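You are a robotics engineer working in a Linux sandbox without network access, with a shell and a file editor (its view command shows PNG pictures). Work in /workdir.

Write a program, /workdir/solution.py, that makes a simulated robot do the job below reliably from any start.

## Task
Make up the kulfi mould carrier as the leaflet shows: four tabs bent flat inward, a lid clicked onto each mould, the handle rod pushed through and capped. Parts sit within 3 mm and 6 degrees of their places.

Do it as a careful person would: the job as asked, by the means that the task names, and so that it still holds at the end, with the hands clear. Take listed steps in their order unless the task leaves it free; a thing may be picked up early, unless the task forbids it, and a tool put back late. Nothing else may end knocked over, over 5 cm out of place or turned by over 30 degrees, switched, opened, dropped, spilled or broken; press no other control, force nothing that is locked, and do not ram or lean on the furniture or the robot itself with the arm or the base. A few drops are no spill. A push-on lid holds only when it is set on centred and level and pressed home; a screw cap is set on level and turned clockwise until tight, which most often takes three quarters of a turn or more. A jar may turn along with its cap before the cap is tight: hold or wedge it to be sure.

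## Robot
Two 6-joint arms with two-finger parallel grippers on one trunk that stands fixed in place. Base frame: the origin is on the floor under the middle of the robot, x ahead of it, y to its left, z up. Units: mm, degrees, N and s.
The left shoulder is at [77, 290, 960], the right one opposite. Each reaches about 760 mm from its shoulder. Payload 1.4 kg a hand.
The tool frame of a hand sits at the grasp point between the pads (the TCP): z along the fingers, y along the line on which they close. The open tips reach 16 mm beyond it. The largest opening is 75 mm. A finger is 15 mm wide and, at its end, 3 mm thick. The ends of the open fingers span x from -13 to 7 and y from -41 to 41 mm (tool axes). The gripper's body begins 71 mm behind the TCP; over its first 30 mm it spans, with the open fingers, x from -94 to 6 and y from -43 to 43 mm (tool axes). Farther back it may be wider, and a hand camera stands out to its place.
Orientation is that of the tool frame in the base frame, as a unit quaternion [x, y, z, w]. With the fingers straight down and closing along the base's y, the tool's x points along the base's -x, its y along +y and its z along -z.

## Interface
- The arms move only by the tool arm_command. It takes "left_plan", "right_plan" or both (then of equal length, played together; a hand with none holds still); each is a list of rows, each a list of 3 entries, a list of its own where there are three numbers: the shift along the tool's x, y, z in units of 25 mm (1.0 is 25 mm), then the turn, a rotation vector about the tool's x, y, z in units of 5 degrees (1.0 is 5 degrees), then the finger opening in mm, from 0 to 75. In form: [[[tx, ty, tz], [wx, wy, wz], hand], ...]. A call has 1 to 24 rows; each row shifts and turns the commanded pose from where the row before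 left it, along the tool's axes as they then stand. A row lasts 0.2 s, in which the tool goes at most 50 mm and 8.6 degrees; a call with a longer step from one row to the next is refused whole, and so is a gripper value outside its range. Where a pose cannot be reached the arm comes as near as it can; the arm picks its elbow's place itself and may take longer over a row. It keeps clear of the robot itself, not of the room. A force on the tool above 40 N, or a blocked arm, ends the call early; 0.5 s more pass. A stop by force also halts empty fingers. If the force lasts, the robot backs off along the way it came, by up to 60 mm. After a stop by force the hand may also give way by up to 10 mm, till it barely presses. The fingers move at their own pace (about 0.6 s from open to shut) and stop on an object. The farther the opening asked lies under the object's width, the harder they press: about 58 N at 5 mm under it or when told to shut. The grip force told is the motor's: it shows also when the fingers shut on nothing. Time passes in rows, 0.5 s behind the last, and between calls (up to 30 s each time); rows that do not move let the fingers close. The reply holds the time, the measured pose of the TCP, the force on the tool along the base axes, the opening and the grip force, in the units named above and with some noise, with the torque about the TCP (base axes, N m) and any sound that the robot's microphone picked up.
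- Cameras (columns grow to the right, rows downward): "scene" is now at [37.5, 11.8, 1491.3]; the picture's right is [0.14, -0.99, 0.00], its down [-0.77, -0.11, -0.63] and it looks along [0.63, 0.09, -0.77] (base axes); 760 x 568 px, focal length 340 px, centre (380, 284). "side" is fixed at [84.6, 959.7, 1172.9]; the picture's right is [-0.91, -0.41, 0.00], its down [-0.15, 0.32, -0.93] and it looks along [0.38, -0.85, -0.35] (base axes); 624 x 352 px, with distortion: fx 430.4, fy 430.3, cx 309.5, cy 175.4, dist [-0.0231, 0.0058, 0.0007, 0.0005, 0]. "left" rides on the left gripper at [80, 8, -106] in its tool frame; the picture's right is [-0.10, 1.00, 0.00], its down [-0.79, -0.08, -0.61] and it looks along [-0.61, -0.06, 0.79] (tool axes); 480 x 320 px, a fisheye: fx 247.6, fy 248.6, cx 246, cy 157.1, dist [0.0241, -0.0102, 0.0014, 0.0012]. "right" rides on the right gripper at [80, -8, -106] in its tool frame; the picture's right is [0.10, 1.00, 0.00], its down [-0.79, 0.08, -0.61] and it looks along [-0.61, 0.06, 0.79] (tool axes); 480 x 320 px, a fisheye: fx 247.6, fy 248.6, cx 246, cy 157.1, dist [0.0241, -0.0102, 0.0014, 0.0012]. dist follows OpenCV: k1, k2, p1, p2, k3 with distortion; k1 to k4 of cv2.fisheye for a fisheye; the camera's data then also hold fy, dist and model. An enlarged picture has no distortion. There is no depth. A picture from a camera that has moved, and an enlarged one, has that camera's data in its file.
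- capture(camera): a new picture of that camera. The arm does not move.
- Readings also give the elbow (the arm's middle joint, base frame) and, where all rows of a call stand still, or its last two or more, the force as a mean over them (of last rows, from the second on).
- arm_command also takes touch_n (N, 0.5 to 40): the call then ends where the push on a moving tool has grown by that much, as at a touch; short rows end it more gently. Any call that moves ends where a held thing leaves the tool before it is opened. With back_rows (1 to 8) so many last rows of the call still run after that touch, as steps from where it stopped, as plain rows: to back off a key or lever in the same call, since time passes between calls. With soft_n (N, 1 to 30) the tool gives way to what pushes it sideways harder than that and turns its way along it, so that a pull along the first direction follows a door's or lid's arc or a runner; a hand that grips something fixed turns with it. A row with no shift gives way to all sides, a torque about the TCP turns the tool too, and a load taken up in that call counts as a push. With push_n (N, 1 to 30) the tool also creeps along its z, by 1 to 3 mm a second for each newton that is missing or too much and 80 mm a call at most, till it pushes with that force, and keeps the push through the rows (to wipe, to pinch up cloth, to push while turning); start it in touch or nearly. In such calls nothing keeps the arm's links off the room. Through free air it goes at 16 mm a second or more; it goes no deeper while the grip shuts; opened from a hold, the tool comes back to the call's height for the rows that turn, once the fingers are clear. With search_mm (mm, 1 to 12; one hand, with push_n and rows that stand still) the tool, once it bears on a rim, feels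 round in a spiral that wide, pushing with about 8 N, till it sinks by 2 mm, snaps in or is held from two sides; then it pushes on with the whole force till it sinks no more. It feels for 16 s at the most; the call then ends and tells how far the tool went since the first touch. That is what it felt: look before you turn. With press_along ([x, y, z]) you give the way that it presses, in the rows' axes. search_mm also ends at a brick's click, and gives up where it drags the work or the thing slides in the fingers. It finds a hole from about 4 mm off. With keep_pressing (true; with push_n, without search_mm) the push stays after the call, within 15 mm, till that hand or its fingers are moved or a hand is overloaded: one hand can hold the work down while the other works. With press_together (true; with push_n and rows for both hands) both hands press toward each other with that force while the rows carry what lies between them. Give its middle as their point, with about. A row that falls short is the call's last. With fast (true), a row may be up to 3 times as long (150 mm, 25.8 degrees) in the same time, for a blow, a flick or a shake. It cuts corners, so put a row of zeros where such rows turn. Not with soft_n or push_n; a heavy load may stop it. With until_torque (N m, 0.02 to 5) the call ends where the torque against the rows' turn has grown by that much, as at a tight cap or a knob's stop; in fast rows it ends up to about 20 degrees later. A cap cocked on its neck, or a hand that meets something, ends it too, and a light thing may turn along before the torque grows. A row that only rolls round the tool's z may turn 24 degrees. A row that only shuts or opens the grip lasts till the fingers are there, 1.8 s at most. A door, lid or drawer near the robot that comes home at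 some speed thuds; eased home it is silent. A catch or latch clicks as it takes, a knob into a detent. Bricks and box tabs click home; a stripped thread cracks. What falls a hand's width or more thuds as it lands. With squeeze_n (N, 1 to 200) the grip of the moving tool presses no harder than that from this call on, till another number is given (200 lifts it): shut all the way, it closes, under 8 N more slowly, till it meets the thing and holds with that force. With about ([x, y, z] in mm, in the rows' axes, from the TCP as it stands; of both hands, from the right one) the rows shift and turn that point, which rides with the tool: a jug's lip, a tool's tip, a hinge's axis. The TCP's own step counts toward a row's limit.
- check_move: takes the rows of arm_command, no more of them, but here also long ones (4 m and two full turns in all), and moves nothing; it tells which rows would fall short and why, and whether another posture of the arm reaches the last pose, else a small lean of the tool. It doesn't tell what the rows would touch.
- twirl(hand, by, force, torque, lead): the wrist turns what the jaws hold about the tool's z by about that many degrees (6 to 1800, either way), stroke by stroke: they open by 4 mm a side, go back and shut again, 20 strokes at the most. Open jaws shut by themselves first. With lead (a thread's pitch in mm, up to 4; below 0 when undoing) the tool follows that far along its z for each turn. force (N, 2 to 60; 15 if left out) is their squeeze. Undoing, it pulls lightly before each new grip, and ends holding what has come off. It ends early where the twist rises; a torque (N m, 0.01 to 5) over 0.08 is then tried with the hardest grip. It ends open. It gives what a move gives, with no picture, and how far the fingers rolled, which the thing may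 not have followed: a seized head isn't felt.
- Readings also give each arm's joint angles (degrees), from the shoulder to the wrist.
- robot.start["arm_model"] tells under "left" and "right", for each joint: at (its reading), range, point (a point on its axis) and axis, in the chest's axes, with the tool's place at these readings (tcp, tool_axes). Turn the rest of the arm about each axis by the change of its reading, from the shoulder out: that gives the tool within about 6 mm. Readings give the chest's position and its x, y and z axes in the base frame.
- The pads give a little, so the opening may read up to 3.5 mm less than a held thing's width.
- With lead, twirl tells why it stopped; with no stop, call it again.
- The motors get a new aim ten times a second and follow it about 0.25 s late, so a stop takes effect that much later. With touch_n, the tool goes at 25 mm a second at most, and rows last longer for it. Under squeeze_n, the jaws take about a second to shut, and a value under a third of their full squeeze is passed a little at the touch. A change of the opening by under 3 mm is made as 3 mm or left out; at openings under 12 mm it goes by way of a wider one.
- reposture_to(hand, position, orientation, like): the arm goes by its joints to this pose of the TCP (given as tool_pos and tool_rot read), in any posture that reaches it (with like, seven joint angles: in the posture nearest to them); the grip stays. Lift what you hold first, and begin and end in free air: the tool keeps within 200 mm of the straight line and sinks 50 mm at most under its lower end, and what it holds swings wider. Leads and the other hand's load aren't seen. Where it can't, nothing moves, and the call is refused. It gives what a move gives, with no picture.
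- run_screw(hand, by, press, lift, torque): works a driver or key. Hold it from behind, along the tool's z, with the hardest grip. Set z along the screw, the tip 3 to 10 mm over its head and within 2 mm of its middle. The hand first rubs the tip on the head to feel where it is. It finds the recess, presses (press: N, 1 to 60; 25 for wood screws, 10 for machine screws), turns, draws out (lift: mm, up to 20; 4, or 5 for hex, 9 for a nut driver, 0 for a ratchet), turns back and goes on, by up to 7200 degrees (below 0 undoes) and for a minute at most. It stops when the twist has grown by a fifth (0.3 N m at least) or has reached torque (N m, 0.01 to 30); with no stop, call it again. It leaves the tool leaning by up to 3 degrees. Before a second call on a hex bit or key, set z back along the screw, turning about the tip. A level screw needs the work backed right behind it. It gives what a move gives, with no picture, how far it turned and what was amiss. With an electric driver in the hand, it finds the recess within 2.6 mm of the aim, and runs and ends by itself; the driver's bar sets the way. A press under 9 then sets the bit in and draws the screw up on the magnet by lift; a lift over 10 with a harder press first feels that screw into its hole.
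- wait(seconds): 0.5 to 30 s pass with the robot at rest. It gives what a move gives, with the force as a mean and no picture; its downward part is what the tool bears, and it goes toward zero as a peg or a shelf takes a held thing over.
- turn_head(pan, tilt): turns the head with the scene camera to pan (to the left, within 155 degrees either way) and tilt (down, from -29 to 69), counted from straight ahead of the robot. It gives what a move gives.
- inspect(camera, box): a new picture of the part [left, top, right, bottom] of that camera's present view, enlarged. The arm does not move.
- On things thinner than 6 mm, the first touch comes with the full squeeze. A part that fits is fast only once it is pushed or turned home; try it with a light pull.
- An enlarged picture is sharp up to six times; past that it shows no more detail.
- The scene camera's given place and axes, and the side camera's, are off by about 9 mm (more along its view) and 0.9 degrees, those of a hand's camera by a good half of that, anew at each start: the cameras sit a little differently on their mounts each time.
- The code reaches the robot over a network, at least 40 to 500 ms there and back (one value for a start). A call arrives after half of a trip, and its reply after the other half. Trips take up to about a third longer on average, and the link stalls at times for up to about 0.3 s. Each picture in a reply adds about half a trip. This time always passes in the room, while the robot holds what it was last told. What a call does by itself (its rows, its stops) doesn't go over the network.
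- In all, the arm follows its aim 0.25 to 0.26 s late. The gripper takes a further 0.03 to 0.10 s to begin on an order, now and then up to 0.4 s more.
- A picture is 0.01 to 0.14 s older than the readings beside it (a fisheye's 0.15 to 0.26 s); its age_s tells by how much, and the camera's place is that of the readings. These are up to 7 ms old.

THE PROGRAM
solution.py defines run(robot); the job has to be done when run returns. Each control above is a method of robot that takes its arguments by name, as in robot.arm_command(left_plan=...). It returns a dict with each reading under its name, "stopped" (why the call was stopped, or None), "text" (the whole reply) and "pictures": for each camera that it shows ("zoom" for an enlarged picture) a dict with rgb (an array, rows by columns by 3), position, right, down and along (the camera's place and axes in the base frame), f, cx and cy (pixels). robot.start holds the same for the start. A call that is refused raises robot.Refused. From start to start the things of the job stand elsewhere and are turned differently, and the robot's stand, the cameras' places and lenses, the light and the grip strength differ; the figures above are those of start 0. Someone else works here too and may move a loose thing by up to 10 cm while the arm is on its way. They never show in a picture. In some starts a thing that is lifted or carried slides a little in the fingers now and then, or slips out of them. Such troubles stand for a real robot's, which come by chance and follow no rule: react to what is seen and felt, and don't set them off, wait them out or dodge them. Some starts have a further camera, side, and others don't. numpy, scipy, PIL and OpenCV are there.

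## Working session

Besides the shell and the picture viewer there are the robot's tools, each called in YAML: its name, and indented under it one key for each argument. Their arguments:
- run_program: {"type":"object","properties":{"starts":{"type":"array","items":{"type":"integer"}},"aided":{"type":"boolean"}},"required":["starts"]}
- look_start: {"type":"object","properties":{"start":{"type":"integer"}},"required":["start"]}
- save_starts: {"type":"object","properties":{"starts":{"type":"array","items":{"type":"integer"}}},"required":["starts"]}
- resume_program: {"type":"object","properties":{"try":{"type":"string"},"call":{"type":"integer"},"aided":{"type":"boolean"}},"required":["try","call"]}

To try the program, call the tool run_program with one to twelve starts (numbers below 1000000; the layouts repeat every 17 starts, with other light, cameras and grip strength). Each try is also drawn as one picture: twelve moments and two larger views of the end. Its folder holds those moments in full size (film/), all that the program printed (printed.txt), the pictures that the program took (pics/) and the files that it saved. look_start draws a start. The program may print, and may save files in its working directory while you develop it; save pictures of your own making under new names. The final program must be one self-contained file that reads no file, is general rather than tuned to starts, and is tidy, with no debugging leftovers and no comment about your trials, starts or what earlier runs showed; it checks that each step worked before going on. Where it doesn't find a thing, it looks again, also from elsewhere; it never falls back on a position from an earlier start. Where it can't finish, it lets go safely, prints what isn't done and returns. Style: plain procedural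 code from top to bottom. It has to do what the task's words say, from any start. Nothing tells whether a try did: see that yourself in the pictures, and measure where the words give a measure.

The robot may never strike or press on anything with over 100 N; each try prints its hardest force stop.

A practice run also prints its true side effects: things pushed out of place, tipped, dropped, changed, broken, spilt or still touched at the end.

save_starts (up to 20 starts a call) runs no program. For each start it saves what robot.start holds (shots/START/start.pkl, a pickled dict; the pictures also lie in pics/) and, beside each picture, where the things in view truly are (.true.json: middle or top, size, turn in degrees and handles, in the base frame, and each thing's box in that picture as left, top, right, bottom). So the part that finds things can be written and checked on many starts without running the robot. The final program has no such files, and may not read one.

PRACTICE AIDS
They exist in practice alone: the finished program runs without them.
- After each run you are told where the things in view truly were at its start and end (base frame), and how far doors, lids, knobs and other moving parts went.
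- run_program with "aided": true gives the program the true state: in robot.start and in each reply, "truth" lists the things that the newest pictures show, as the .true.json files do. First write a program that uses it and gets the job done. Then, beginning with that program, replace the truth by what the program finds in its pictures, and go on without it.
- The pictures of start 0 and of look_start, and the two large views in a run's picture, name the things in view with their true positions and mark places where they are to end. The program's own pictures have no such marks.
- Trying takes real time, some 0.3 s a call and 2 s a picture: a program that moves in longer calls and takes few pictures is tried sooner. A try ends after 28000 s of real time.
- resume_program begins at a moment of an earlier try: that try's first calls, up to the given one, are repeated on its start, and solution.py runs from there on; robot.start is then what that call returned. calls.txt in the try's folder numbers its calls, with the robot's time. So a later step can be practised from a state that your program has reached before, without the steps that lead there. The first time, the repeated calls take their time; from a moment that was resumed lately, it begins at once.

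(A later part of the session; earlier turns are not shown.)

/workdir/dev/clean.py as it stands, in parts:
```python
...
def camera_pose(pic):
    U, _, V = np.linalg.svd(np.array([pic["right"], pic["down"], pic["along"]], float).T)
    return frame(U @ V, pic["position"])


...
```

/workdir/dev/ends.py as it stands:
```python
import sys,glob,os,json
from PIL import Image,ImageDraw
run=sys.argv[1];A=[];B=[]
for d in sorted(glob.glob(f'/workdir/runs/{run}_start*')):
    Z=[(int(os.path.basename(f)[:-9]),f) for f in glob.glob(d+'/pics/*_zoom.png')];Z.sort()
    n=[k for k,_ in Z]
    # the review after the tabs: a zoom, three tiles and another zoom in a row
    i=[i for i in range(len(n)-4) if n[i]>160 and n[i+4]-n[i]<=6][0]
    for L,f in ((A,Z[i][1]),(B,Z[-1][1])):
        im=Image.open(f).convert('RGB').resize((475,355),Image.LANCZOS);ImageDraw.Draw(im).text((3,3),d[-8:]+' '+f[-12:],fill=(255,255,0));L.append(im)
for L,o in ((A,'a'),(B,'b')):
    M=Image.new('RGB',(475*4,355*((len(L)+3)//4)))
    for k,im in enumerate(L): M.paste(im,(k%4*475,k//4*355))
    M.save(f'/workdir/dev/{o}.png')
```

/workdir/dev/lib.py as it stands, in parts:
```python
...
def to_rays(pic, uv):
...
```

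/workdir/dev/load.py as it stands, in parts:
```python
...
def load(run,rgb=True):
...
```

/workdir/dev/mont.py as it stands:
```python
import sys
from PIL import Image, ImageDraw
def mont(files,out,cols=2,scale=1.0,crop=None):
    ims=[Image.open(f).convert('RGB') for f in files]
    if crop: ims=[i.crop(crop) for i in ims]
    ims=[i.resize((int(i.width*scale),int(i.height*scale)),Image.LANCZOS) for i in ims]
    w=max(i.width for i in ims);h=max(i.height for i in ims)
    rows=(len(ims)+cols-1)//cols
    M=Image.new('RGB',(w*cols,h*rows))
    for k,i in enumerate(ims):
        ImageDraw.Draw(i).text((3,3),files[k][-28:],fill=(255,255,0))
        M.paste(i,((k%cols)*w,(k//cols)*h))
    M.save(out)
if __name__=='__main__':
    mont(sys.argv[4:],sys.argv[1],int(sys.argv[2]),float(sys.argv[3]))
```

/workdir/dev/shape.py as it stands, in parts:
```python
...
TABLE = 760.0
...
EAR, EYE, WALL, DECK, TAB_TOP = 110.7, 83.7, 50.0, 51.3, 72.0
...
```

View /workdir/dev/a.png

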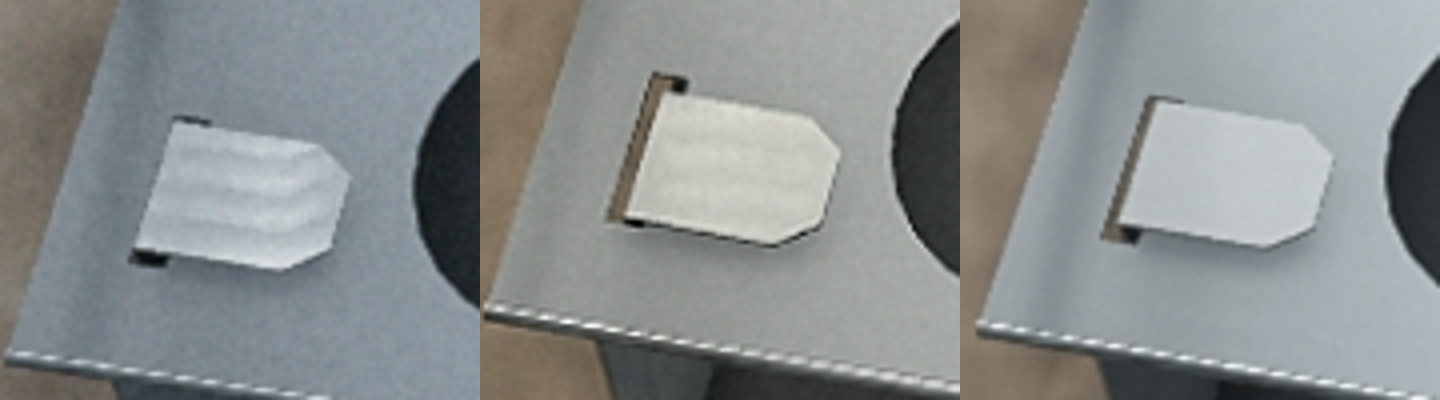

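run_program:
  starts: [224,225,226,227,228,229,230,231,232,233,234,244]

```text
start 224: the program ran to its end; ended at 1246 s after 617 calls; force stops 0; side effects: none; picture: runs/042_start224/film.png
truly, at the start (base frame, mm): carrier pan middle [526.0, 191.0, 786.0], turned -100.0 degrees; hole plate middle [561.0, 518.0, 822.0], turned 88.0 degrees; kulfi mould middle [533.0, 44.0, 803.0], turned -174.0 degrees; kulfi mould middle [685.0, -182.0, 803.0], turned 99.0 degrees; kulfi mould middle [495.0, -239.0, 803.0], turned 176.0 degrees; kulfi mould middle [373.0, 147.0, 803.0], turned -30.0 degrees; kulfi mould middle [604.0, 42.0, 803.0], turned 103.0 degrees; kulfi mould middle [694.0, -97.0, 803.0], turned -20.0 degrees; handle rod middle [432.0, 458.0, 780.0], turned 174.0 degrees; mould lid middle [390.0, 66.0, 766.0], turned -105.0 degrees; mould lid middle [379.0, -85.0, 766.0], turned -83.0 degrees; mould lid middle [384.0, -182.0, 766.0], turned -68.0 degrees; mould lid middle [392.0, -13.0, 766.0], turned -86.0 degrees; mould lid middle [467.0, -77.0, 766.0], turned -104.0 degrees; mould lid middle [473.0, -167.0, 766.0], turned -97.0 degrees; rod cap middle [356.0, 530.0, 768.0], turned -49.0 degrees
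truly, at the end (base frame, mm): carrier pan middle [403.0, 144.0, 786.0], turned -91.0 degrees; hole plate middle [403.0, 143.0, 858.0], turned 89.0 degrees; kulfi mould middle [370.0, 202.0, 805.0], turned -156.0 degrees; kulfi mould middle [370.0, 145.0, 805.0], turned 136.0 degrees; kulfi mould middle [435.0, 144.0, 805.0], turned -141.0 degrees; kulfi mould middle [438.0, 202.0, 805.0], turned -24.0 degrees; kulfi mould middle [435.0, 86.0, 806.0], turned 22.0 degrees; kulfi mould middle [370.0, 87.0, 806.0], turned 0.0 degrees; handle rod middle [404.0, 145.0, 894.0], turned 179.0 degrees; mould lid middle [435.0, 86.0, 845.0], turned -79.0 degrees; mould lid middle [438.0, 202.0, 845.0], turned -78.0 degrees; mould lid middle [370.0, 202.0, 845.0], turned -27.0 degrees; mould lid middle [370.0, 87.0, 845.0], turned -105.0 degrees; mould lid middle [435.0, 144.0, 845.0], turned -111.0 degrees; mould lid middle [370.0, 145.0, 845.0], turned -68.0 degrees; rod cap middle [402.0, 23.0, 894.0], turned -1.0 degrees
The carrier is made up.

start 225: the program ran to its end; ended at 1210 s after 707 calls; force stops 0; side effects: none; picture: runs/042_start225/film.png
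truly, at the start (base frame, mm): carrier pan middle [500.0, 47.0, 786.0], turned 94.0 degrees; hole plate middle [528.0, 375.0, 824.0], turned -100.0 degrees; kulfi mould middle [685.0, -301.0, 803.0], turned -147.0 degrees; kulfi mould middle [618.0, -84.0, 803.0], turned 102.0 degrees; kulfi mould middle [689.0, -202.0, 803.0], turned 84.0 degrees; kulfi mould middle [553.0, -163.0, 809.0], turned -90.0 degrees; kulfi mould middle [630.0, -394.0, 803.0], turned 36.0 degrees; kulfi mould middle [390.0, -242.0, 803.0], turned 68.0 degrees; handle rod middle [404.0, 321.0, 780.0], turned -177.0 degrees; mould lid middle [466.0, -227.0, 766.0], turned 114.0 degrees; mould lid middle [405.0, -123.0, 766.0], turned 105.0 degrees; mould lid middle [416.0, -330.0, 766.0], turned 172.0 degrees; mould lid middle [479.0, -139.0, 766.0], turned -85.0 degrees; mould lid middle [380.0, -35.0, 766.0], turned -101.0 degrees; mould lid middle [467.0, -402.0, 766.0], turned 167.0 degrees; rod cap middle [388.0, 79.0, 768.0], turned 145.0 degrees
truly, at the end (base frame, mm): carrier pan middle [370.0, 69.0, 786.0], turned 88.0 degrees; hole plate middle [370.0, 69.0, 858.0], turned -92.0 degrees; kulfi mould middle [336.0, 14.0, 806.0], turned -107.0 degrees; kulfi mould middle [404.0, 69.0, 806.0], turned 117.0 degrees; kulfi mould middle [338.0, 71.0, 806.0], turned 123.0 degrees; kulfi mould middle [339.0, 128.0, 805.0], turned -62.0 degrees; kulfi mould middle [402.0, 10.0, 805.0], turned 41.0 degrees; kulfi mould middle [406.0, 127.0, 806.0], turned 108.0 degrees; handle rod middle [371.0, 71.0, 894.0], turned 178.0 degrees; mould lid middle [338.0, 71.0, 845.0], turned -161.0 degrees; mould lid middle [402.0, 10.0, 845.0], turned 120.0 degrees; mould lid middle [406.0,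 127.0, 845.0], turned -139.0 degrees; mould lid middle [339.0, 128.0, 845.0], turned -44.0 degrees; mould lid middle [404.0, 69.0, 845.0], turned -97.0 degrees; mould lid middle [335.0, 14.0, 845.0], turned -153.0 degrees; rod cap middle [367.0, -51.0, 894.0], turned 178.0 degrees
Taking stock, because the left arm was stopped: out of reach.
Taking stock, because the left arm was stopped: out of reach.
Taking stock, because the lid is not where it was.
Taking stock, because the rod's tip is not to be seen at the ear.
The carrier is made up.

start 226: the program ran to its end; ended at 1048 s after 603 calls; force stops 0; side effects: none; picture: runs/042_start226/film.png
truly, at the start (base frame, mm): carrier pan middle [454.0, 237.0, 786.0], turned -179.0 degrees; hole plate middle [544.0, 580.0, 824.0], turned -96.0 degrees; kulfi mould middle [586.0, 110.0, 803.0], turned -26.0 degrees; kulfi mould middle [699.0, -56.0, 803.0], turned -88.0 degrees; kulfi mould middle [691.0, 57.0, 803.0], turned -139.0 degrees; kulfi mould middle [475.0, 124.0, 803.0], turned -34.0 degrees; kulfi mould middle [588.0, -159.0, 803.0], turned 74.0 degrees; kulfi mould middle [395.0, -219.0, 803.0], turned -93.0 degrees; handle rod middle [384.0, 495.0, 780.0], turned -172.0 degrees; mould lid middle [395.0, 55.0, 766.0], turned -90.0 degrees; mould lid middle [395.0, -23.0, 766.0], turned 117.0 degrees; mould lid middle [377.0, -93.0, 766.0], turned 90.0 degrees; mould lid middle [468.0, 27.0, 766.0], turned -92.0 degrees; mould lid middle [352.0, 125.0, 766.0], turned -20.0 degrees; mould lid middle [451.0, -140.0, 766.0], turned -112.0 degrees; rod cap middle [602.0, 301.0, 768.0], turned 22.0 degrees
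truly, at the end (base frame, mm): carrier pan middle [396.0, 140.0, 786.0], turned -89.0 degrees; hole plate middle [397.0, 141.0, 858.0], turned -89.0 degrees; kulfi mould middle [362.0, 199.0, 805.0], turned -20.0 degrees; kulfi mould middle [366.0, 83.0, 805.0], turned -66.0 degrees; kulfi mould middle [431.0, 85.0, 805.0], turned -120.0 degrees; kulfi mould middle [429.0, 201.0, 806.0], turned -26.0 degrees; kulfi mould middle [365.0, 140.0, 805.0], turned 117.0 degrees; kulfi mould middle [430.0, 143.0, 806.0], turned -63.0 degrees; handle rod middle [397.0, 142.0, 894.0], turned -179.0 degrees; mould lid middle [365.0, 140.0, 845.0], turned -82.0 degrees; mould lid middle [366.0, 83.0, 845.0], turned 103.0 degrees; mould lid middle [362.0, 199.0, 845.0], turned 72.0 degrees; mould lid middle [430.0, 143.0, 845.0], turned -80.0 degrees; mould lid middle [429.0, 201.0, 845.0], turned -13.0 degrees; mould lid middle [431.0, 85.0, 845.0], turned -93.0 degrees; rod cap middle [400.0, 20.0, 894.0], turned 1.0 degrees
The carrier is made up.

start 227: the program ran to its end; ended at 1077 s after 622 calls; force stops 0; side effects: none; picture: runs/042_start227/film.png
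truly, at the start (base frame, mm): carrier pan middle [479.0, 187.0, 786.0], turned 174.0 degrees; hole plate middle [569.0, 512.0, 820.0], turned 92.0 degrees; kulfi mould middle [694.0, -48.0, 803.0], turned -132.0 degrees; kulfi mould middle [685.0, -208.0, 803.0], turned 1.0 degrees; kulfi mould middle [681.0, -147.0, 803.0], turned 5.0 degrees; kulfi mould middle [520.0, 48.0, 803.0], turned 85.0 degrees; kulfi mould middle [389.0, -279.0, 803.0], turned 115.0 degrees; kulfi mould middle [646.0, -267.0, 803.0], turned -98.0 degrees; handle rod middle [432.0, 429.0, 780.0], turned 161.0 degrees; mould lid middle [380.0, 3.0, 766.0], turned 81.0 degrees; mould lid middle [379.0, -150.0, 766.0], turned -72.0 degrees; mould lid middle [461.0, -276.0, 766.0], turned -17.0 degrees; mould lid middle [451.0, -16.0, 766.0], turned 169.0 degrees; mould lid middle [454.0, -112.0, 766.0], turned -97.0 degrees; mould lid middle [472.0, -203.0, 766.0], turned 177.0 degrees; rod cap middle [463.0, 38.0, 768.0], turned 178.0 degrees
truly, at the end (base frame, mm): carrier pan middle [424.0, 159.0, 786.0], turned -88.0 degrees; hole plate middle [424.0, 158.0, 858.0], turned 92.0 degrees; kulfi mould middle [391.0, 98.0, 805.0], turned -107.0 degrees; kulfi mould middle [455.0, 160.0, 805.0], turned 33.0 degrees; kulfi mould middle [390.0, 158.0, 805.0], turned 48.0 degrees; kulfi mould middle [389.0, 215.0, 805.0], turned 102.0 degrees; kulfi mould middle [458.0, 103.0, 806.0], turned 162.0 degrees; kulfi mould middle [455.0, 218.0, 805.0], turned -50.0 degrees; handle rod middle [424.0, 159.0, 894.0], turned -179.0 degrees; mould lid middle [389.0, 215.0, 845.0], turned 101.0 degrees; mould lid middle [455.0, 160.0, 845.0], turned -53.0 degrees; mould lid middle [390.0, 158.0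, 845.0], turned 28.0 degrees; mould lid middle [455.0, 218.0, 845.0], turned 166.0 degrees; mould lid middle [458.0, 102.0, 845.0], turned -87.0 degrees; mould lid middle [391.0, 98.0, 845.0], turned -126.0 degrees; rod cap middle [427.0, 37.0, 894.0], turned -179.0 degrees
Taking stock, because the carrier is not where it was.
The carrier is made up.

start 228: the program ran to its end; ended at 1049 s after 578 calls; force stops 0; side effects: none; picture: runs/042_start228/film.png
truly, at the start (base frame, mm): carrier pan middle [508.0, 155.0, 786.0], turned -80.0 degrees; hole plate middle [566.0, 542.0, 819.0], turned 88.0 degrees; kulfi mould middle [691.0, -129.0, 803.0], turned 16.0 degrees; kulfi mould middle [495.0, -205.0, 803.0], turned 101.0 degrees; kulfi mould middle [666.0, -215.0, 803.0], turned -168.0 degrees; kulfi mould middle [634.0, 0.0, 803.0], turned -51.0 degrees; kulfi mould middle [616.0, -289.0, 803.0], turned 74.0 degrees; kulfi mould middle [617.0, -124.0, 809.0], turned -99.0 degrees; handle rod middle [439.0, 469.0, 780.0], turned -176.0 degrees; mould lid middle [370.0, -31.0, 766.0], turned -5.0 degrees; mould lid middle [391.0, -123.0, 766.0], turned -123.0 degrees; mould lid middle [423.0, -246.0, 766.0], turned 72.0 degrees; mould lid middle [457.0, -20.0, 766.0], turned 51.0 degrees; mould lid middle [376.0, 73.0, 766.0], turned -51.0 degrees; mould lid middle [527.0, -287.0, 766.0], turned 39.0 degrees; rod cap middle [564.0, 326.0, 768.0], turned -40.0 degrees
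truly, at the end (base frame, mm): carrier pan middle [416.0, 139.0, 786.0], turned -89.0 degrees; hole plate middle [415.0, 139.0, 858.0], turned 91.0 degrees; kulfi mould middle [383.0, 82.0, 806.0], turned 45.0 degrees; kulfi mould middle [447.0, 199.0, 806.0], turned 143.0 degrees; kulfi mould middle [381.0, 197.0, 805.0], turned -127.0 degrees; kulfi mould middle [448.0, 82.0, 806.0], turned -26.0 degrees; kulfi mould middle [381.0, 138.0, 805.0], turned 140.0 degrees; kulfi mould middle [447.0, 140.0, 805.0], turned -81.0 degrees; handle rod middle [416.0, 140.0, 894.0], turned -179.0 degrees; mould lid middle [447.0, 198.0, 845.0], turned 13.0 degrees; mould lid middle [381.0, 197.0, 845.0], turned -93.0 degrees; mould lid middle [447.0, 140.0, 845.0], turned 103.0 degrees; mould lid middle [448.0, 82.0, 845.0], turned -146.0 degrees; mould lid middle [381.0, 138.0, 845.0], turned -48.0 degrees; mould lid middle [383.0, 82.0, 845.0], turned 79.0 degrees; rod cap middle [418.0, 18.0, 894.0], turned 1.0 degrees
The carrier is made up.

start 229: the program ran to its end; ended at 1085 s after 625 calls; force stops 0; side effects: none; picture: runs/042_start229/film.png
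truly, at the start (base frame, mm): carrier pan middle [533.0, 205.0, 786.0], turned 92.0 degrees; hole plate middle [537.0, 450.0, 824.0], turned -91.0 degrees; kulfi mould middle [502.0, -20.0, 803.0], turned -125.0 degrees; kulfi mould middle [689.0, 54.0, 803.0], turned -103.0 degrees; kulfi mould middle [678.0, -17.0, 803.0], turned 150.0 degrees; kulfi mould middle [488.0, -94.0, 803.0], turned 71.0 degrees; kulfi mould middle [690.0, -128.0, 803.0], turned 89.0 degrees; kulfi mould middle [505.0, -180.0, 803.0], turned -143.0 degrees; handle rod middle [409.0, 522.0, 780.0], turned 178.0 degrees; mould lid middle [403.0, -224.0, 766.0], turned 5.0 degrees; mould lid middle [392.0, 88.0, 766.0], turned -158.0 degrees; mould lid middle [414.0, -29.0, 766.0], turned -95.0 degrees; mould lid middle [471.0, 55.0, 766.0], turned -90.0 degrees; mould lid middle [398.0, 339.0, 766.0], turned 118.0 degrees; mould lid middle [608.0, -184.0, 766.0], turned -76.0 degrees; rod cap middle [413.0, 215.0, 768.0], turned -26.0 degrees
truly, at the end (base frame, mm): carrier pan middle [427.0, 152.0, 786.0], turned 89.0 degrees; hole plate middle [425.0, 152.0, 858.0], turned -91.0 degrees; kulfi mould middle [394.0, 212.0, 806.0], turned -120.0 degrees; kulfi mould middle [456.0, 93.0, 805.0], turned -91.0 degrees; kulfi mould middle [391.0, 96.0, 805.0], turned 165.0 degrees; kulfi mould middle [459.0, 211.0, 806.0], turned 122.0 degrees; kulfi mould middle [392.0, 152.0, 805.0], turned 129.0 degrees; kulfi mould middle [457.0, 152.0, 805.0], turned -101.0 degrees; handle rod middle [425.0, 154.0, 894.0], turned 179.0 degrees; mould lid middle [392.0, 152.0, 845.0], turned 44.0 degrees; mould lid middle [457.0, 152.0, 845.0], turned -179.0 degrees; mould lid middle [394.0,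 212.0, 845.0], turned -112.0 degrees; mould lid middle [456.0, 93.0, 845.0], turned -61.0 degrees; mould lid middle [459.0, 211.0, 845.0], turned 74.0 degrees; mould lid middle [391.0, 96.0, 845.0], turned -36.0 degrees; rod cap middle [422.0, 32.0, 894.0], turned -1.0 degrees
Taking stock, because the fingers missed the lid.
The carrier is made up.

start 230: the program ran to its end; ended at 1167 s after 677 calls; force stops 0; side effects: none; picture: runs/042_start230/film.png
truly, at the start (base frame, mm): carrier pan middle [530.0, 240.0, 786.0], turned -89.0 degrees; hole plate middle [534.0, 596.0, 821.0], turned -89.0 degrees; kulfi mould middle [412.0, 136.0, 803.0], turned -11.0 degrees; kulfi mould middle [600.0, 88.0, 803.0], turned -101.0 degrees; kulfi mould middle [627.0, -161.0, 803.0], turned 89.0 degrees; kulfi mould middle [474.0, -103.0, 803.0], turned 95.0 degrees; kulfi mould middle [693.0, 88.0, 803.0], turned 24.0 degrees; kulfi mould middle [687.0, -28.0, 803.0], turned 132.0 degrees; handle rod middle [416.0, 495.0, 780.0], turned 171.0 degrees; mould lid middle [353.0, 66.0, 766.0], turned 92.0 degrees; mould lid middle [465.0, 55.0, 766.0], turned 0.0 degrees; mould lid middle [366.0, -12.0, 766.0], turned -112.0 degrees; mould lid middle [427.0, -219.0, 766.0], turned 145.0 degrees; mould lid middle [442.0, -39.0, 766.0], turned 171.0 degrees; mould lid middle [558.0, -169.0, 766.0], turned -159.0 degrees; rod cap middle [433.0, 273.0, 768.0], turned 55.0 degrees
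truly, at the end (base frame, mm): carrier pan middle [402.0, 114.0, 786.0], turned -91.0 degrees; hole plate middle [402.0, 113.0, 858.0], turned -92.0 degrees; kulfi mould middle [435.0, 171.0, 805.0], turned 5.0 degrees; kulfi mould middle [369.0, 114.0, 805.0], turned -133.0 degrees; kulfi mould middle [434.0, 112.0, 805.0], turned 117.0 degrees; kulfi mould middle [370.0, 172.0, 805.0], turned 120.0 degrees; kulfi mould middle [434.0, 54.0, 805.0], turned 28.0 degrees; kulfi mould middle [367.0, 57.0, 805.0], turned 147.0 degrees; handle rod middle [404.0, 115.0, 894.0], turned 178.0 degrees; mould lid middle [369.0, 114.0, 845.0], turned 76.0 degrees; mould lid middle [435.0, 171.0, 845.0], turned 29.0 degrees; mould lid middle [434.0, 112.0, 845.0], turned -122.0 degrees; mould lid middle [434.0, 54.0, 845.0], turned 137.0 degrees; mould lid middle [367.0, 57.0, 845.0], turned 128.0 degrees; mould lid middle [370.0, 172.0, 845.0], turned -115.0 degrees; rod cap middle [400.0, -7.0, 894.0], turned -2.0 degrees
Taking stock, because the fingers missed the lid.
The carrier is made up.

start 231: the program ran to its end; ended at 1230 s after 612 calls; force stops 0; side effects: none; picture: runs/042_start231/film.png
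truly, at the start (base frame, mm): carrier pan middle [515.0, 200.0, 786.0], turned -90.0 degrees; hole plate middle [534.0, 464.0, 824.0], turned -81.0 degrees; kulfi mould middle [387.0, 135.0, 803.0], turned 118.0 degrees; kulfi mould middle [473.0, -193.0, 803.0], turned 151.0 degrees; kulfi mould middle [468.0, 9.0, 803.0], turned -106.0 degrees; kulfi mould middle [688.0, -68.0, 803.0], turned -4.0 degrees; kulfi mould middle [596.0, -226.0, 803.0], turned 64.0 degrees; kulfi mould middle [681.0, 26.0, 803.0], turned 35.0 degrees; handle rod middle [414.0, 507.0, 780.0], turned -179.0 degrees; mould lid middle [383.0, 53.0, 766.0], turned -97.0 degrees; mould lid middle [380.0, -124.0, 766.0], turned 82.0 degrees; mould lid middle [400.0, -205.0, 766.0], turned 116.0 degrees; mould lid middle [576.0, 59.0, 766.0], turned 92.0 degrees; mould lid middle [693.0, -149.0, 766.0], turned 82.0 degrees; mould lid middle [461.0, -103.0, 766.0], turned -139.0 degrees; rod cap middle [359.0, 373.0, 768.0], turned -179.0 degrees
truly, at the end (base frame, mm): carrier pan middle [398.0, 85.0, 786.0], turned -89.0 degrees; hole plate middle [397.0, 84.0, 858.0], turned -89.0 degrees; kulfi mould middle [430.0, 143.0, 805.0], turned 114.0 degrees; kulfi mould middle [364.0, 141.0, 805.0], turned -167.0 degrees; kulfi mould middle [431.0, 84.0, 805.0], turned -102.0 degrees; kulfi mould middle [366.0, 85.0, 805.0], turned 31.0 degrees; kulfi mould middle [432.0, 27.0, 805.0], turned 106.0 degrees; kulfi mould middle [366.0, 24.0, 805.0], turned 51.0 degrees; handle rod middle [397.0, 85.0, 894.0], turned 1.0 degrees; mould lid middle [431.0, 84.0, 845.0], turned -101.0 degrees; mould lid middle [430.0, 143.0, 845.0], turned 91.0 degrees; mould lid middle [432.0, 27.0, 845.0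], turned 148.0 degrees; mould lid middle [366.0, 85.0, 845.0], turned 100.0 degrees; mould lid middle [366.0, 24.0, 845.0], turned 125.0 degrees; mould lid middle [364.0, 141.0, 845.0], turned -109.0 degrees; rod cap middle [400.0, -36.0, 894.0], turned -179.0 degrees
The carrier is made up.

start 232: the program ran to its end; ended at 1150 s after 643 calls; force stops 0; side effects: none; picture: runs/042_start232/film.png
truly, at the start (base frame, mm): carrier pan middle [533.0, 183.0, 786.0], turned 85.0 degrees; hole plate middle [561.0, 440.0, 824.0], turned -90.0 degrees; kulfi mould middle [694.0, -108.0, 803.0], turned 26.0 degrees; kulfi mould middle [477.0, -136.0, 803.0], turned 64.0 degrees; kulfi mould middle [639.0, -295.0, 803.0], turned -152.0 degrees; kulfi mould middle [488.0, 20.0, 803.0], turned 137.0 degrees; kulfi mould middle [686.0, -218.0, 803.0], turned 58.0 degrees; kulfi mould middle [550.0, -267.0, 803.0], turned 108.0 degrees; handle rod middle [444.0, 437.0, 780.0], turned -173.0 degrees; mould lid middle [403.0, 163.0, 766.0], turned -174.0 degrees; mould lid middle [405.0, 85.0, 766.0], turned -42.0 degrees; mould lid middle [362.0, -229.0, 766.0], turned -31.0 degrees; mould lid middle [403.0, -33.0, 766.0], turned -121.0 degrees; mould lid middle [463.0, -235.0, 766.0], turned 56.0 degrees; mould lid middle [384.0, -146.0, 766.0], turned 11.0 degrees; rod cap middle [410.0, 258.0, 768.0], turned -117.0 degrees
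truly, at the end (base frame, mm): carrier pan middle [404.0, 121.0, 786.0], turned 91.0 degrees; hole plate middle [404.0, 120.0, 858.0], turned -89.0 degrees; kulfi mould middle [370.0, 119.0, 806.0], turned 64.0 degrees; kulfi mould middle [370.0, 177.0, 805.0], turned 96.0 degrees; kulfi mould middle [372.0, 63.0, 805.0], turned -110.0 degrees; kulfi mould middle [436.0, 122.0, 805.0], turned 132.0 degrees; kulfi mould middle [436.0, 63.0, 805.0], turned 41.0 degrees; kulfi mould middle [435.0, 179.0, 805.0], turned 162.0 degrees; handle rod middle [405.0, 122.0, 894.0], turned -179.0 degrees; mould lid middle [435.0, 179.0, 845.0], turned 170.0 degrees; mould lid middle [370.0, 119.0, 845.0], turned -35.0 degrees; mould lid middle [370.0, 177.0, 845.0], turned 11.0 degrees; mould lid middle [372.0, 63.0, 845.0], turned -136.0 degrees; mould lid middle [436.0, 63.0, 845.0], turned 88.0 degrees; mould lid middle [436.0, 122.0, 845.0], turned 33.0 degrees; rod cap middle [406.0, 0.0, 894.0], turned -179.0 degrees
The carrier is made up.

start 233: the program ran to its end; ended at 1244 s after 612 calls; force stops 0; side effects: none; picture: runs/042_start233/film.png
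truly, at the start (base frame, mm): carrier pan middle [535.0, 235.0, 786.0], turned 100.0 degrees; hole plate middle [538.0, 511.0, 819.0], turned 83.0 degrees; kulfi mould middle [692.0, -101.0, 803.0], turned -124.0 degrees; kulfi mould middle [506.0, -272.0, 803.0], turned -91.0 degrees; kulfi mould middle [686.0, -225.0, 803.0], turned -168.0 degrees; kulfi mould middle [404.0, 118.0, 803.0], turned 113.0 degrees; kulfi mould middle [553.0, -188.0, 809.0], turned -174.0 degrees; kulfi mould middle [406.0, -314.0, 803.0], turned -141.0 degrees; handle rod middle [392.0, 436.0, 780.0], turned -169.0 degrees; mould lid middle [354.0, 33.0, 766.0], turned -135.0 degrees; mould lid middle [446.0, -101.0, 766.0], turned -118.0 degrees; mould lid middle [402.0, -218.0, 766.0], turned -69.0 degrees; mould lid middle [464.0, 33.0, 766.0], turned -175.0 degrees; mould lid middle [572.0, 24.0, 766.0], turned -81.0 degrees; mould lid middle [479.0, -174.0, 766.0], turned -96.0 degrees; rod cap middle [381.0, 180.0, 768.0], turned -54.0 degrees
truly, at the end (base frame, mm): carrier pan middle [400.0, 115.0, 786.0], turned 91.0 degrees; hole plate middle [400.0, 114.0, 858.0], turned 91.0 degrees; kulfi mould middle [367.0, 56.0, 805.0], turned -97.0 degrees; kulfi mould middle [366.0, 170.0, 805.0], turned -35.0 degrees; kulfi mould middle [366.0, 115.0, 805.0], turned -115.0 degrees; kulfi mould middle [432.0, 174.0, 805.0], turned 123.0 degrees; kulfi mould middle [433.0, 115.0, 805.0], turned -144.0 degrees; kulfi mould middle [433.0, 56.0, 805.0], turned -75.0 degrees; handle rod middle [400.0, 115.0, 894.0], turned -179.0 degrees; mould lid middle [432.0, 174.0, 845.0], turned -140.0 degrees; mould lid middle [366.0, 115.0, 845.0], turned -88.0 degrees; mould lid middle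 [366.0, 170.0, 845.0], turned -24.0 degrees; mould lid middle [433.0, 56.0, 845.0], turned -169.0 degrees; mould lid middle [367.0, 56.0, 845.0], turned -70.0 degrees; mould lid middle [433.0, 115.0, 845.0], turned -64.0 degrees; rod cap middle [402.0, -6.0, 894.0], turned 1.0 degrees
The carrier is made up.

start 234: the program ran to its end; ended at 1136 s after 668 calls; force stops 0; side effects: none; picture: runs/042_start234/film.png
truly, at the start (base frame, mm): carrier pan middle [495.0, 205.0, 786.0], turned -92.0 degrees; hole plate middle [549.0, 505.0, 824.0], turned 90.0 degrees; kulfi mould middle [376.0, 194.0, 803.0], turned -130.0 degrees; kulfi mould middle [669.0, -54.0, 803.0], turned 125.0 degrees; kulfi mould middle [600.0, 68.0, 803.0], turned 111.0 degrees; kulfi mould middle [381.0, 126.0, 803.0], turned 162.0 degrees; kulfi mould middle [591.0, -226.0, 803.0], turned 101.0 degrees; kulfi mould middle [673.0, -224.0, 803.0], turned -95.0 degrees; handle rod middle [416.0, 464.0, 780.0], turned 180.0 degrees; mould lid middle [416.0, -121.0, 766.0], turned -5.0 degrees; mould lid middle [465.0, -208.0, 766.0], turned -7.0 degrees; mould lid middle [404.0, 2.0, 766.0], turned 172.0 degrees; mould lid middle [360.0, 298.0, 766.0], turned 94.0 degrees; mould lid middle [711.0, 81.0, 766.0], turned 168.0 degrees; mould lid middle [390.0, -220.0, 766.0], turned -64.0 degrees; rod cap middle [352.0, 522.0, 768.0], turned -102.0 degrees
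truly, at the end (base frame, mm): carrier pan middle [410.0, 92.0, 786.0], turned -89.0 degrees; hole plate middle [411.0, 90.0, 858.0], turned 91.0 degrees; kulfi mould middle [443.0, 150.0, 805.0], turned -138.0 degrees; kulfi mould middle [377.0, 33.0, 805.0], turned 146.0 degrees; kulfi mould middle [443.0, 32.0, 805.0], turned 82.0 degrees; kulfi mould middle [445.0, 92.0, 805.0], turned 144.0 degrees; kulfi mould middle [378.0, 148.0, 805.0], turned 142.0 degrees; kulfi mould middle [378.0, 88.0, 805.0], turned -44.0 degrees; handle rod middle [411.0, 92.0, 894.0], turned -179.0 degrees; mould lid middle [445.0, 92.0, 845.0], turned 4.0 degrees; mould lid middle [443.0, 32.0, 845.0], turned 25.0 degrees; mould lid middle [378.0, 148.0, 845.0], turned 177.0 degrees; mould lid middle [443.0, 150.0, 845.0], turned 54.0 degrees; mould lid middle [377.0, 33.0, 845.0], turned 130.0 degrees; mould lid middle [378.0, 88.0, 845.0], turned -21.0 degrees; rod cap middle [413.0, -30.0, 894.0], turned -179.0 degrees
The carrier is made up.

start 244: the program ran to its end; ended at 1027 s after 587 calls; force stops 0; side effects: none; picture: runs/042_start244/film.png
truly, at the start (base frame, mm): carrier pan middle [479.0, 187.0, 786.0], turned 174.0 degrees; hole plate middle [569.0, 512.0, 820.0], turned 92.0 degrees; kulfi mould middle [694.0, -48.0, 803.0], turned -132.0 degrees; kulfi mould middle [685.0, -208.0, 803.0], turned 1.0 degrees; kulfi mould middle [681.0, -147.0, 803.0], turned 5.0 degrees; kulfi mould middle [520.0, 48.0, 803.0], turned 85.0 degrees; kulfi mould middle [389.0, -279.0, 803.0], turned 115.0 degrees; kulfi mould middle [646.0, -267.0, 803.0], turned -98.0 degrees; handle rod middle [432.0, 429.0, 780.0], turned 161.0 degrees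; mould lid middle [380.0, 3.0, 766.0], turned 81.0 degrees; mould lid middle [379.0, -150.0, 766.0], turned -72.0 degrees; mould lid middle [461.0, -276.0, 766.0], turned -17.0 degrees; mould lid middle [451.0, -16.0, 766.0], turned 169.0 degrees; mould lid middle [454.0, -112.0, 766.0], turned -97.0 degrees; mould lid middle [472.0, -203.0, 766.0], turned 177.0 degrees; rod cap middle [463.0, 38.0, 768.0], turned 178.0 degrees
truly, at the end (base frame, mm): carrier pan middle [419.0, 160.0, 786.0], turned -89.0 degrees; hole plate middle [419.0, 159.0, 858.0], turned 91.0 degrees; kulfi mould middle [453.0, 103.0, 806.0], turned -103.0 degrees; kulfi mould middle [386.0, 157.0, 806.0], turned 45.0 degrees; kulfi mould middle [387.0, 100.0, 805.0], turned 24.0 degrees; kulfi mould middle [451.0, 219.0, 805.0], turned 103.0 degrees; kulfi mould middle [451.0, 161.0, 806.0], turned 144.0 degrees; kulfi mould middle [385.0, 218.0, 805.0], turned -43.0 degrees; handle rod middle [420.0, 161.0, 894.0], turned -179.0 degrees; mould lid middle [385.0, 218.0, 845.0], turned 100.0 degrees; mould lid middle [451.0, 161.0, 845.0], turned -55.0 degrees; mould lid middle [386.0, 157.0, 845.0], turned 26.0 degrees; mould lid middle [451.0, 219.0, 845.0], turned 153.0 degrees; mould lid middle [453.0, 103.0, 845.0], turned -88.0 degrees; mould lid middle [387.0, 100.0, 845.0], turned -128.0 degrees; rod cap middle [423.0, 39.0, 894.0], turned -179.0 degrees
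The carrier is made up.
```

```bash
cd /workdir; python dev/ends.py 042; cmp solution.py runs/042_start244/solution.py && echo same; for s in 225 227; do cat runs/042_start$s/printed.txt; grep -n "wait\|reposture" runs/042_start$s/calls.txt | tr '\n' ';'; echo; ls runs/042_start$s/pics | grep png | sed 's/.png//' | tr '\n' ' ' | cut -c1-1500; echo; done
```

```text
same
Taking stock, because the left arm was stopped: out of reach.
Taking stock, because the left arm was stopped: out of reach.
Taking stock, because the lid is not where it was.
Taking stock, because the rod's tip is not to be seen at the ear.
The carrier is made up.
158:158 310.0 s reposture_to;159:159 311.6 s wait;378:378 691.9 s reposture_to;379:379 693.5 s wait;466:466 839.9 s wait;569:569 1015.2 s wait;586:586 1032.7 s wait;604:604 1049.7 s wait;630:630 1101.2 s wait;652:652 1122.8 s wait;707:707 1210.3 s wait;
000_left 000_right 000_scene 000_side 005_scene 006_zoom 007_zoom 008_zoom 011_left 012_zoom 014_left 017_left 021_right 022_zoom 025_right 027_right 035_right 046_right 057_right 065_right 079_left 086_left 097_left 105_zoom 107_left 109_zoom 120_zoom 127_right 144_left 155_left 169_left 178_left 195_zoom 196_zoom 197_zoom 198_zoom 202_right 215_left 230_right 238_zoom 243_left 256_right 265_zoom 266_zoom 267_zoom 268_zoom 269_zoom 272_right 278_right 292_right 304_right 322_right 329_right 345_right 351_right 366_right 376_right 389_right 397_right 410_zoom 414_left 425_left 434_zoom 435_zoom 436_zoom 437_zoom 440_right 447_right 460_right 467_right 477_right 491_right 498_right 513_right 516_zoom 517_zoom 518_zoom 519_zoom 521_right 529_right 542_right 548_right 567_right 575_right 596_zoom 601_right 612_left 621_zoom 623_left 624_zoom 626_zoom 627_zoom 634_zoom 635_zoom 636_zoom 639_zoom 644_zoom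 646_zoom 647_zoom 648_zoom 649_zoom 650_zoom 651_zoom 652_zoom 653_zoom 654_zoom 655_zoom 661_left 669_zoom 670_zoom 671_zoom 672_zoom 675_left 684_zoom 686_left 687_zoom 690_zoom 691_zoom 694_zoom 695_zoom 701_zoom 702_zoom 703_zoom 706_zoom 711_zoom 713_zoom 714_zoom 719_zoom 720_zoom 721_zoom 728_right 739_left 743_zoom 744_zoom 761_zoom 

Taking stock, because the carrier is not where it was.
The carrier is made up.
232:232 429.1 s wait;542:542 967.3 s wait;558:558 983.0 s wait;622:622 1077.2 s wait;
000_left 000_right 000_scene 000_side 005_scene 006_zoom 007_zoom 008_zoom 011_left 012_zoom 014_left 017_left 021_right 022_zoom 025_right 027_right 035_right 045_right 058_left 068_left 079_left 089_left 098_left 106_zoom 109_left 111_zoom 125_zoom 128_left 141_left 151_left 163_left 172_left 187_right 200_left 216_left 224_zoom 225_zoom 226_zoom 227_zoom 228_zoom 232_right 241_right 256_right 266_right 270_right 278_zoom 279_zoom 280_zoom 281_zoom 284_right 295_right 316_right 323_right 339_right 346_right 361_right 371_right 386_right 397_right 413_zoom 417_left 423_left 440_right 446_right 459_right 475_left 482_left 498_right 504_right 522_left 532_left 542_left 558_right 564_right 579_zoom 582_left 593_zoom 595_left 596_zoom 599_zoom 600_zoom 605_zoom 606_zoom 607_zoom 610_zoom 615_zoom 617_zoom 618_zoom 620_zoom 621_zoom 623_zoom 624_zoom 629_zoom 630_zoom 631_zoom 638_right 648_left 656_zoom 657_zoom 673_zoom 
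```

View /workdir/dev/b.png

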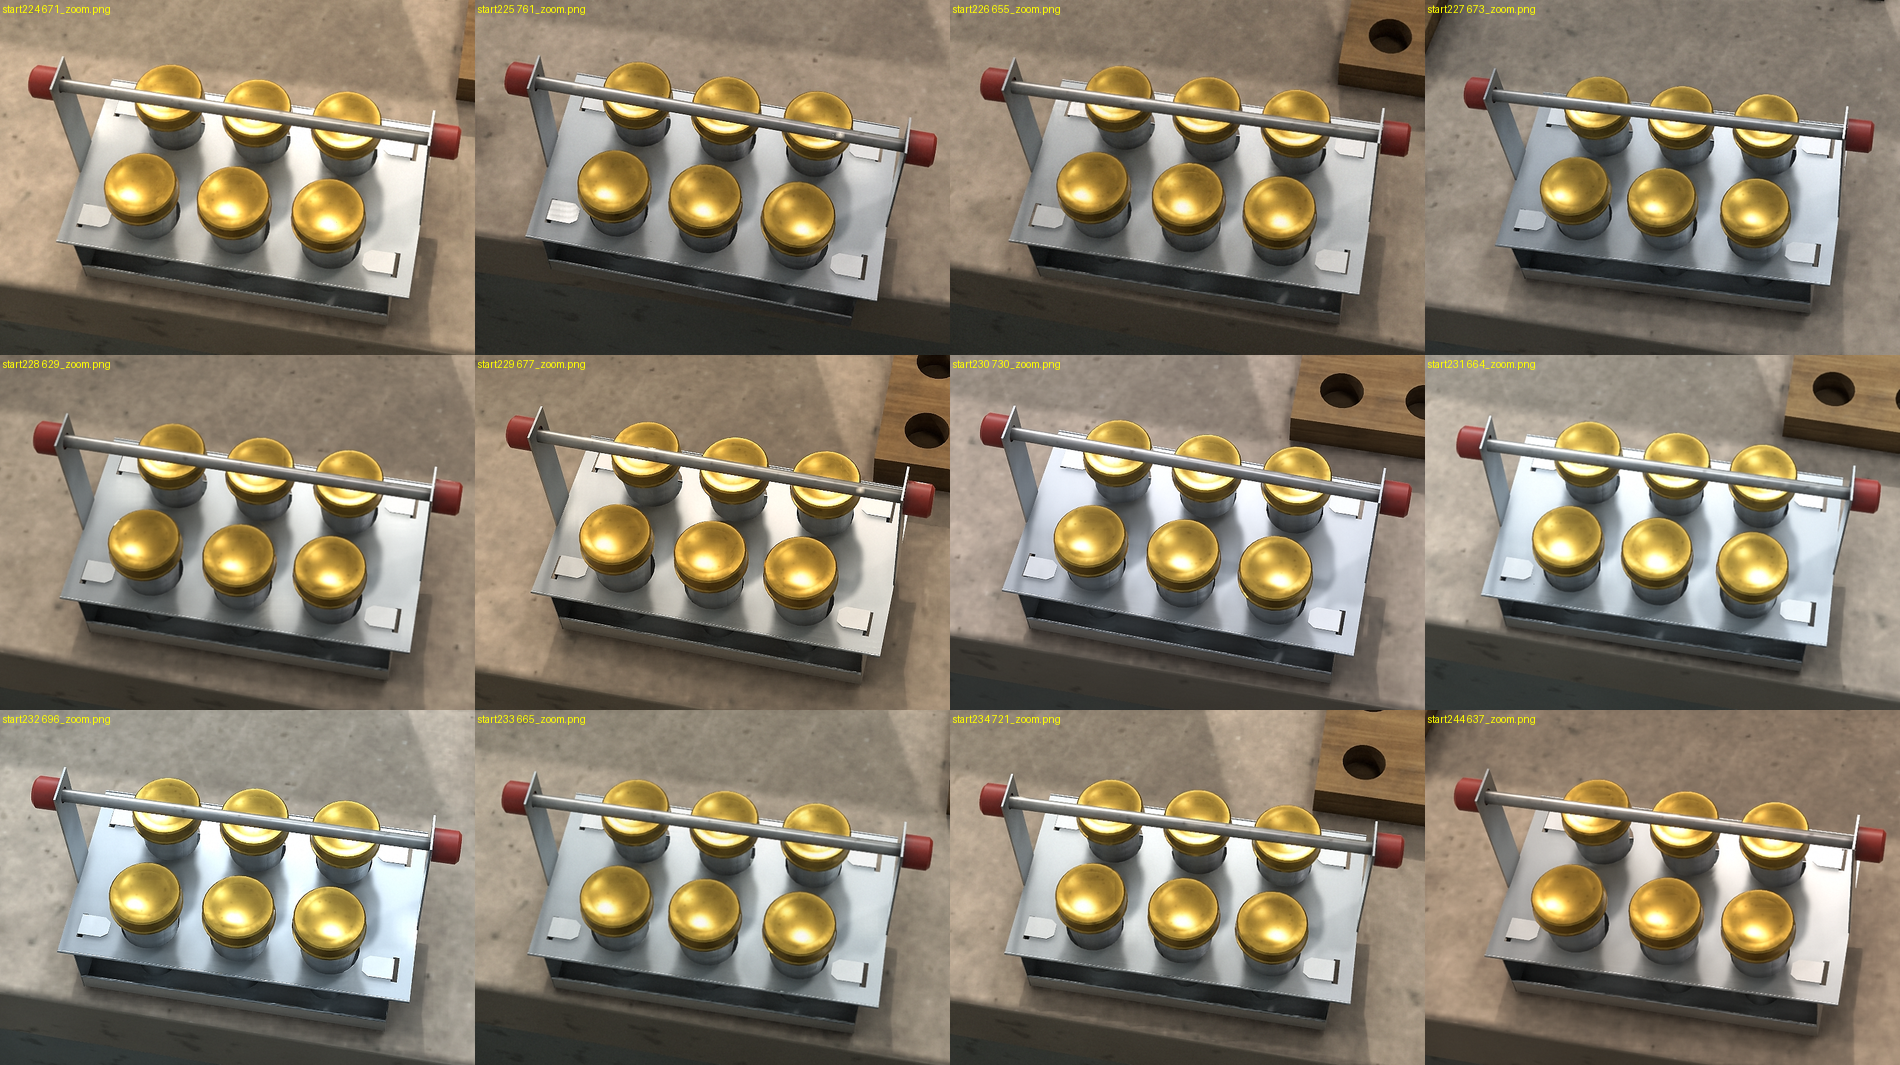

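```bash
cd /workdir/runs; A=042_start225/pics; B=042_start227/pics; python ../dev/mont.py ../dev/a.png 4 0.55 $A/120_zoom.png $A/195_zoom.png $A/265_zoom.png $A/410_zoom.png $A/596_zoom.png $A/650_zoom.png $A/669_zoom.png $A/743_zoom.png $B/224_zoom.png $B/241_right.png $B/266_right.png $B/281_zoom.png; python - <<'E'
import json,glob,sys
sys.path.insert(0,'/workdir/dev')
from lib import *
for run,ks in (('042_start225',(120,238,265,269,410,437,519,596,624,650,655,672,687,721,761)),('042_start227',(125,224,228,281,413))):
  for k in ks:
    f='/workdir/runs/%s/pics/%03d_zoom'%(run,k)
    p=json.load(open(f+'.json'));p['rgb']=np.array(Image.open(f+'.png').convert('RGB'))
    cam=camera_pose(p);ray=cam[:3,:3]@to_rays(p,[p['rgb'].shape[1]/2,p['rgb'].shape[0]/2]);c=cam[:3,3]+ray*(TABLE+DECK+25-cam[2,3])/ray[2]
    print(run[-3:],k,'f %.0f'%p['f'],'aimed at',c[:2].round())
E
```

```text
225 120 f 1992 aimed at [381.  83.]
225 238 f 1889 aimed at [389.  85.]
225 265 f 1904 aimed at [389.  84.]
225 269 f 1904 aimed at [389.  84.]
225 410 f 1904 aimed at [381.  85.]
225 437 f 1904 aimed at [381.  85.]
225 519 f 1904 aimed at [383.  88.]
225 596 f 1904 aimed at [384.  85.]
225 624 f 1904 aimed at [383.  88.]
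225 650 f 833 aimed at [456.  40.]
225 655 f 1992 aimed at [428. -10.]
225 672 f 1904 aimed at [384.  85.]
225 687 f 1904 aimed at [384.  85.]
225 721 f 1992 aimed at [429. -29.]
225 761 f 1904 aimed at [383.  88.]
227 125 f 1819 aimed at [402. 159.]
227 224 f 1819 aimed at [408. 160.]
227 228 f 1819 aimed at [408. 159.]
227 281 f 1819 aimed at [408. 156.]
227 413 f 1819 aimed at [412. 168.]
```

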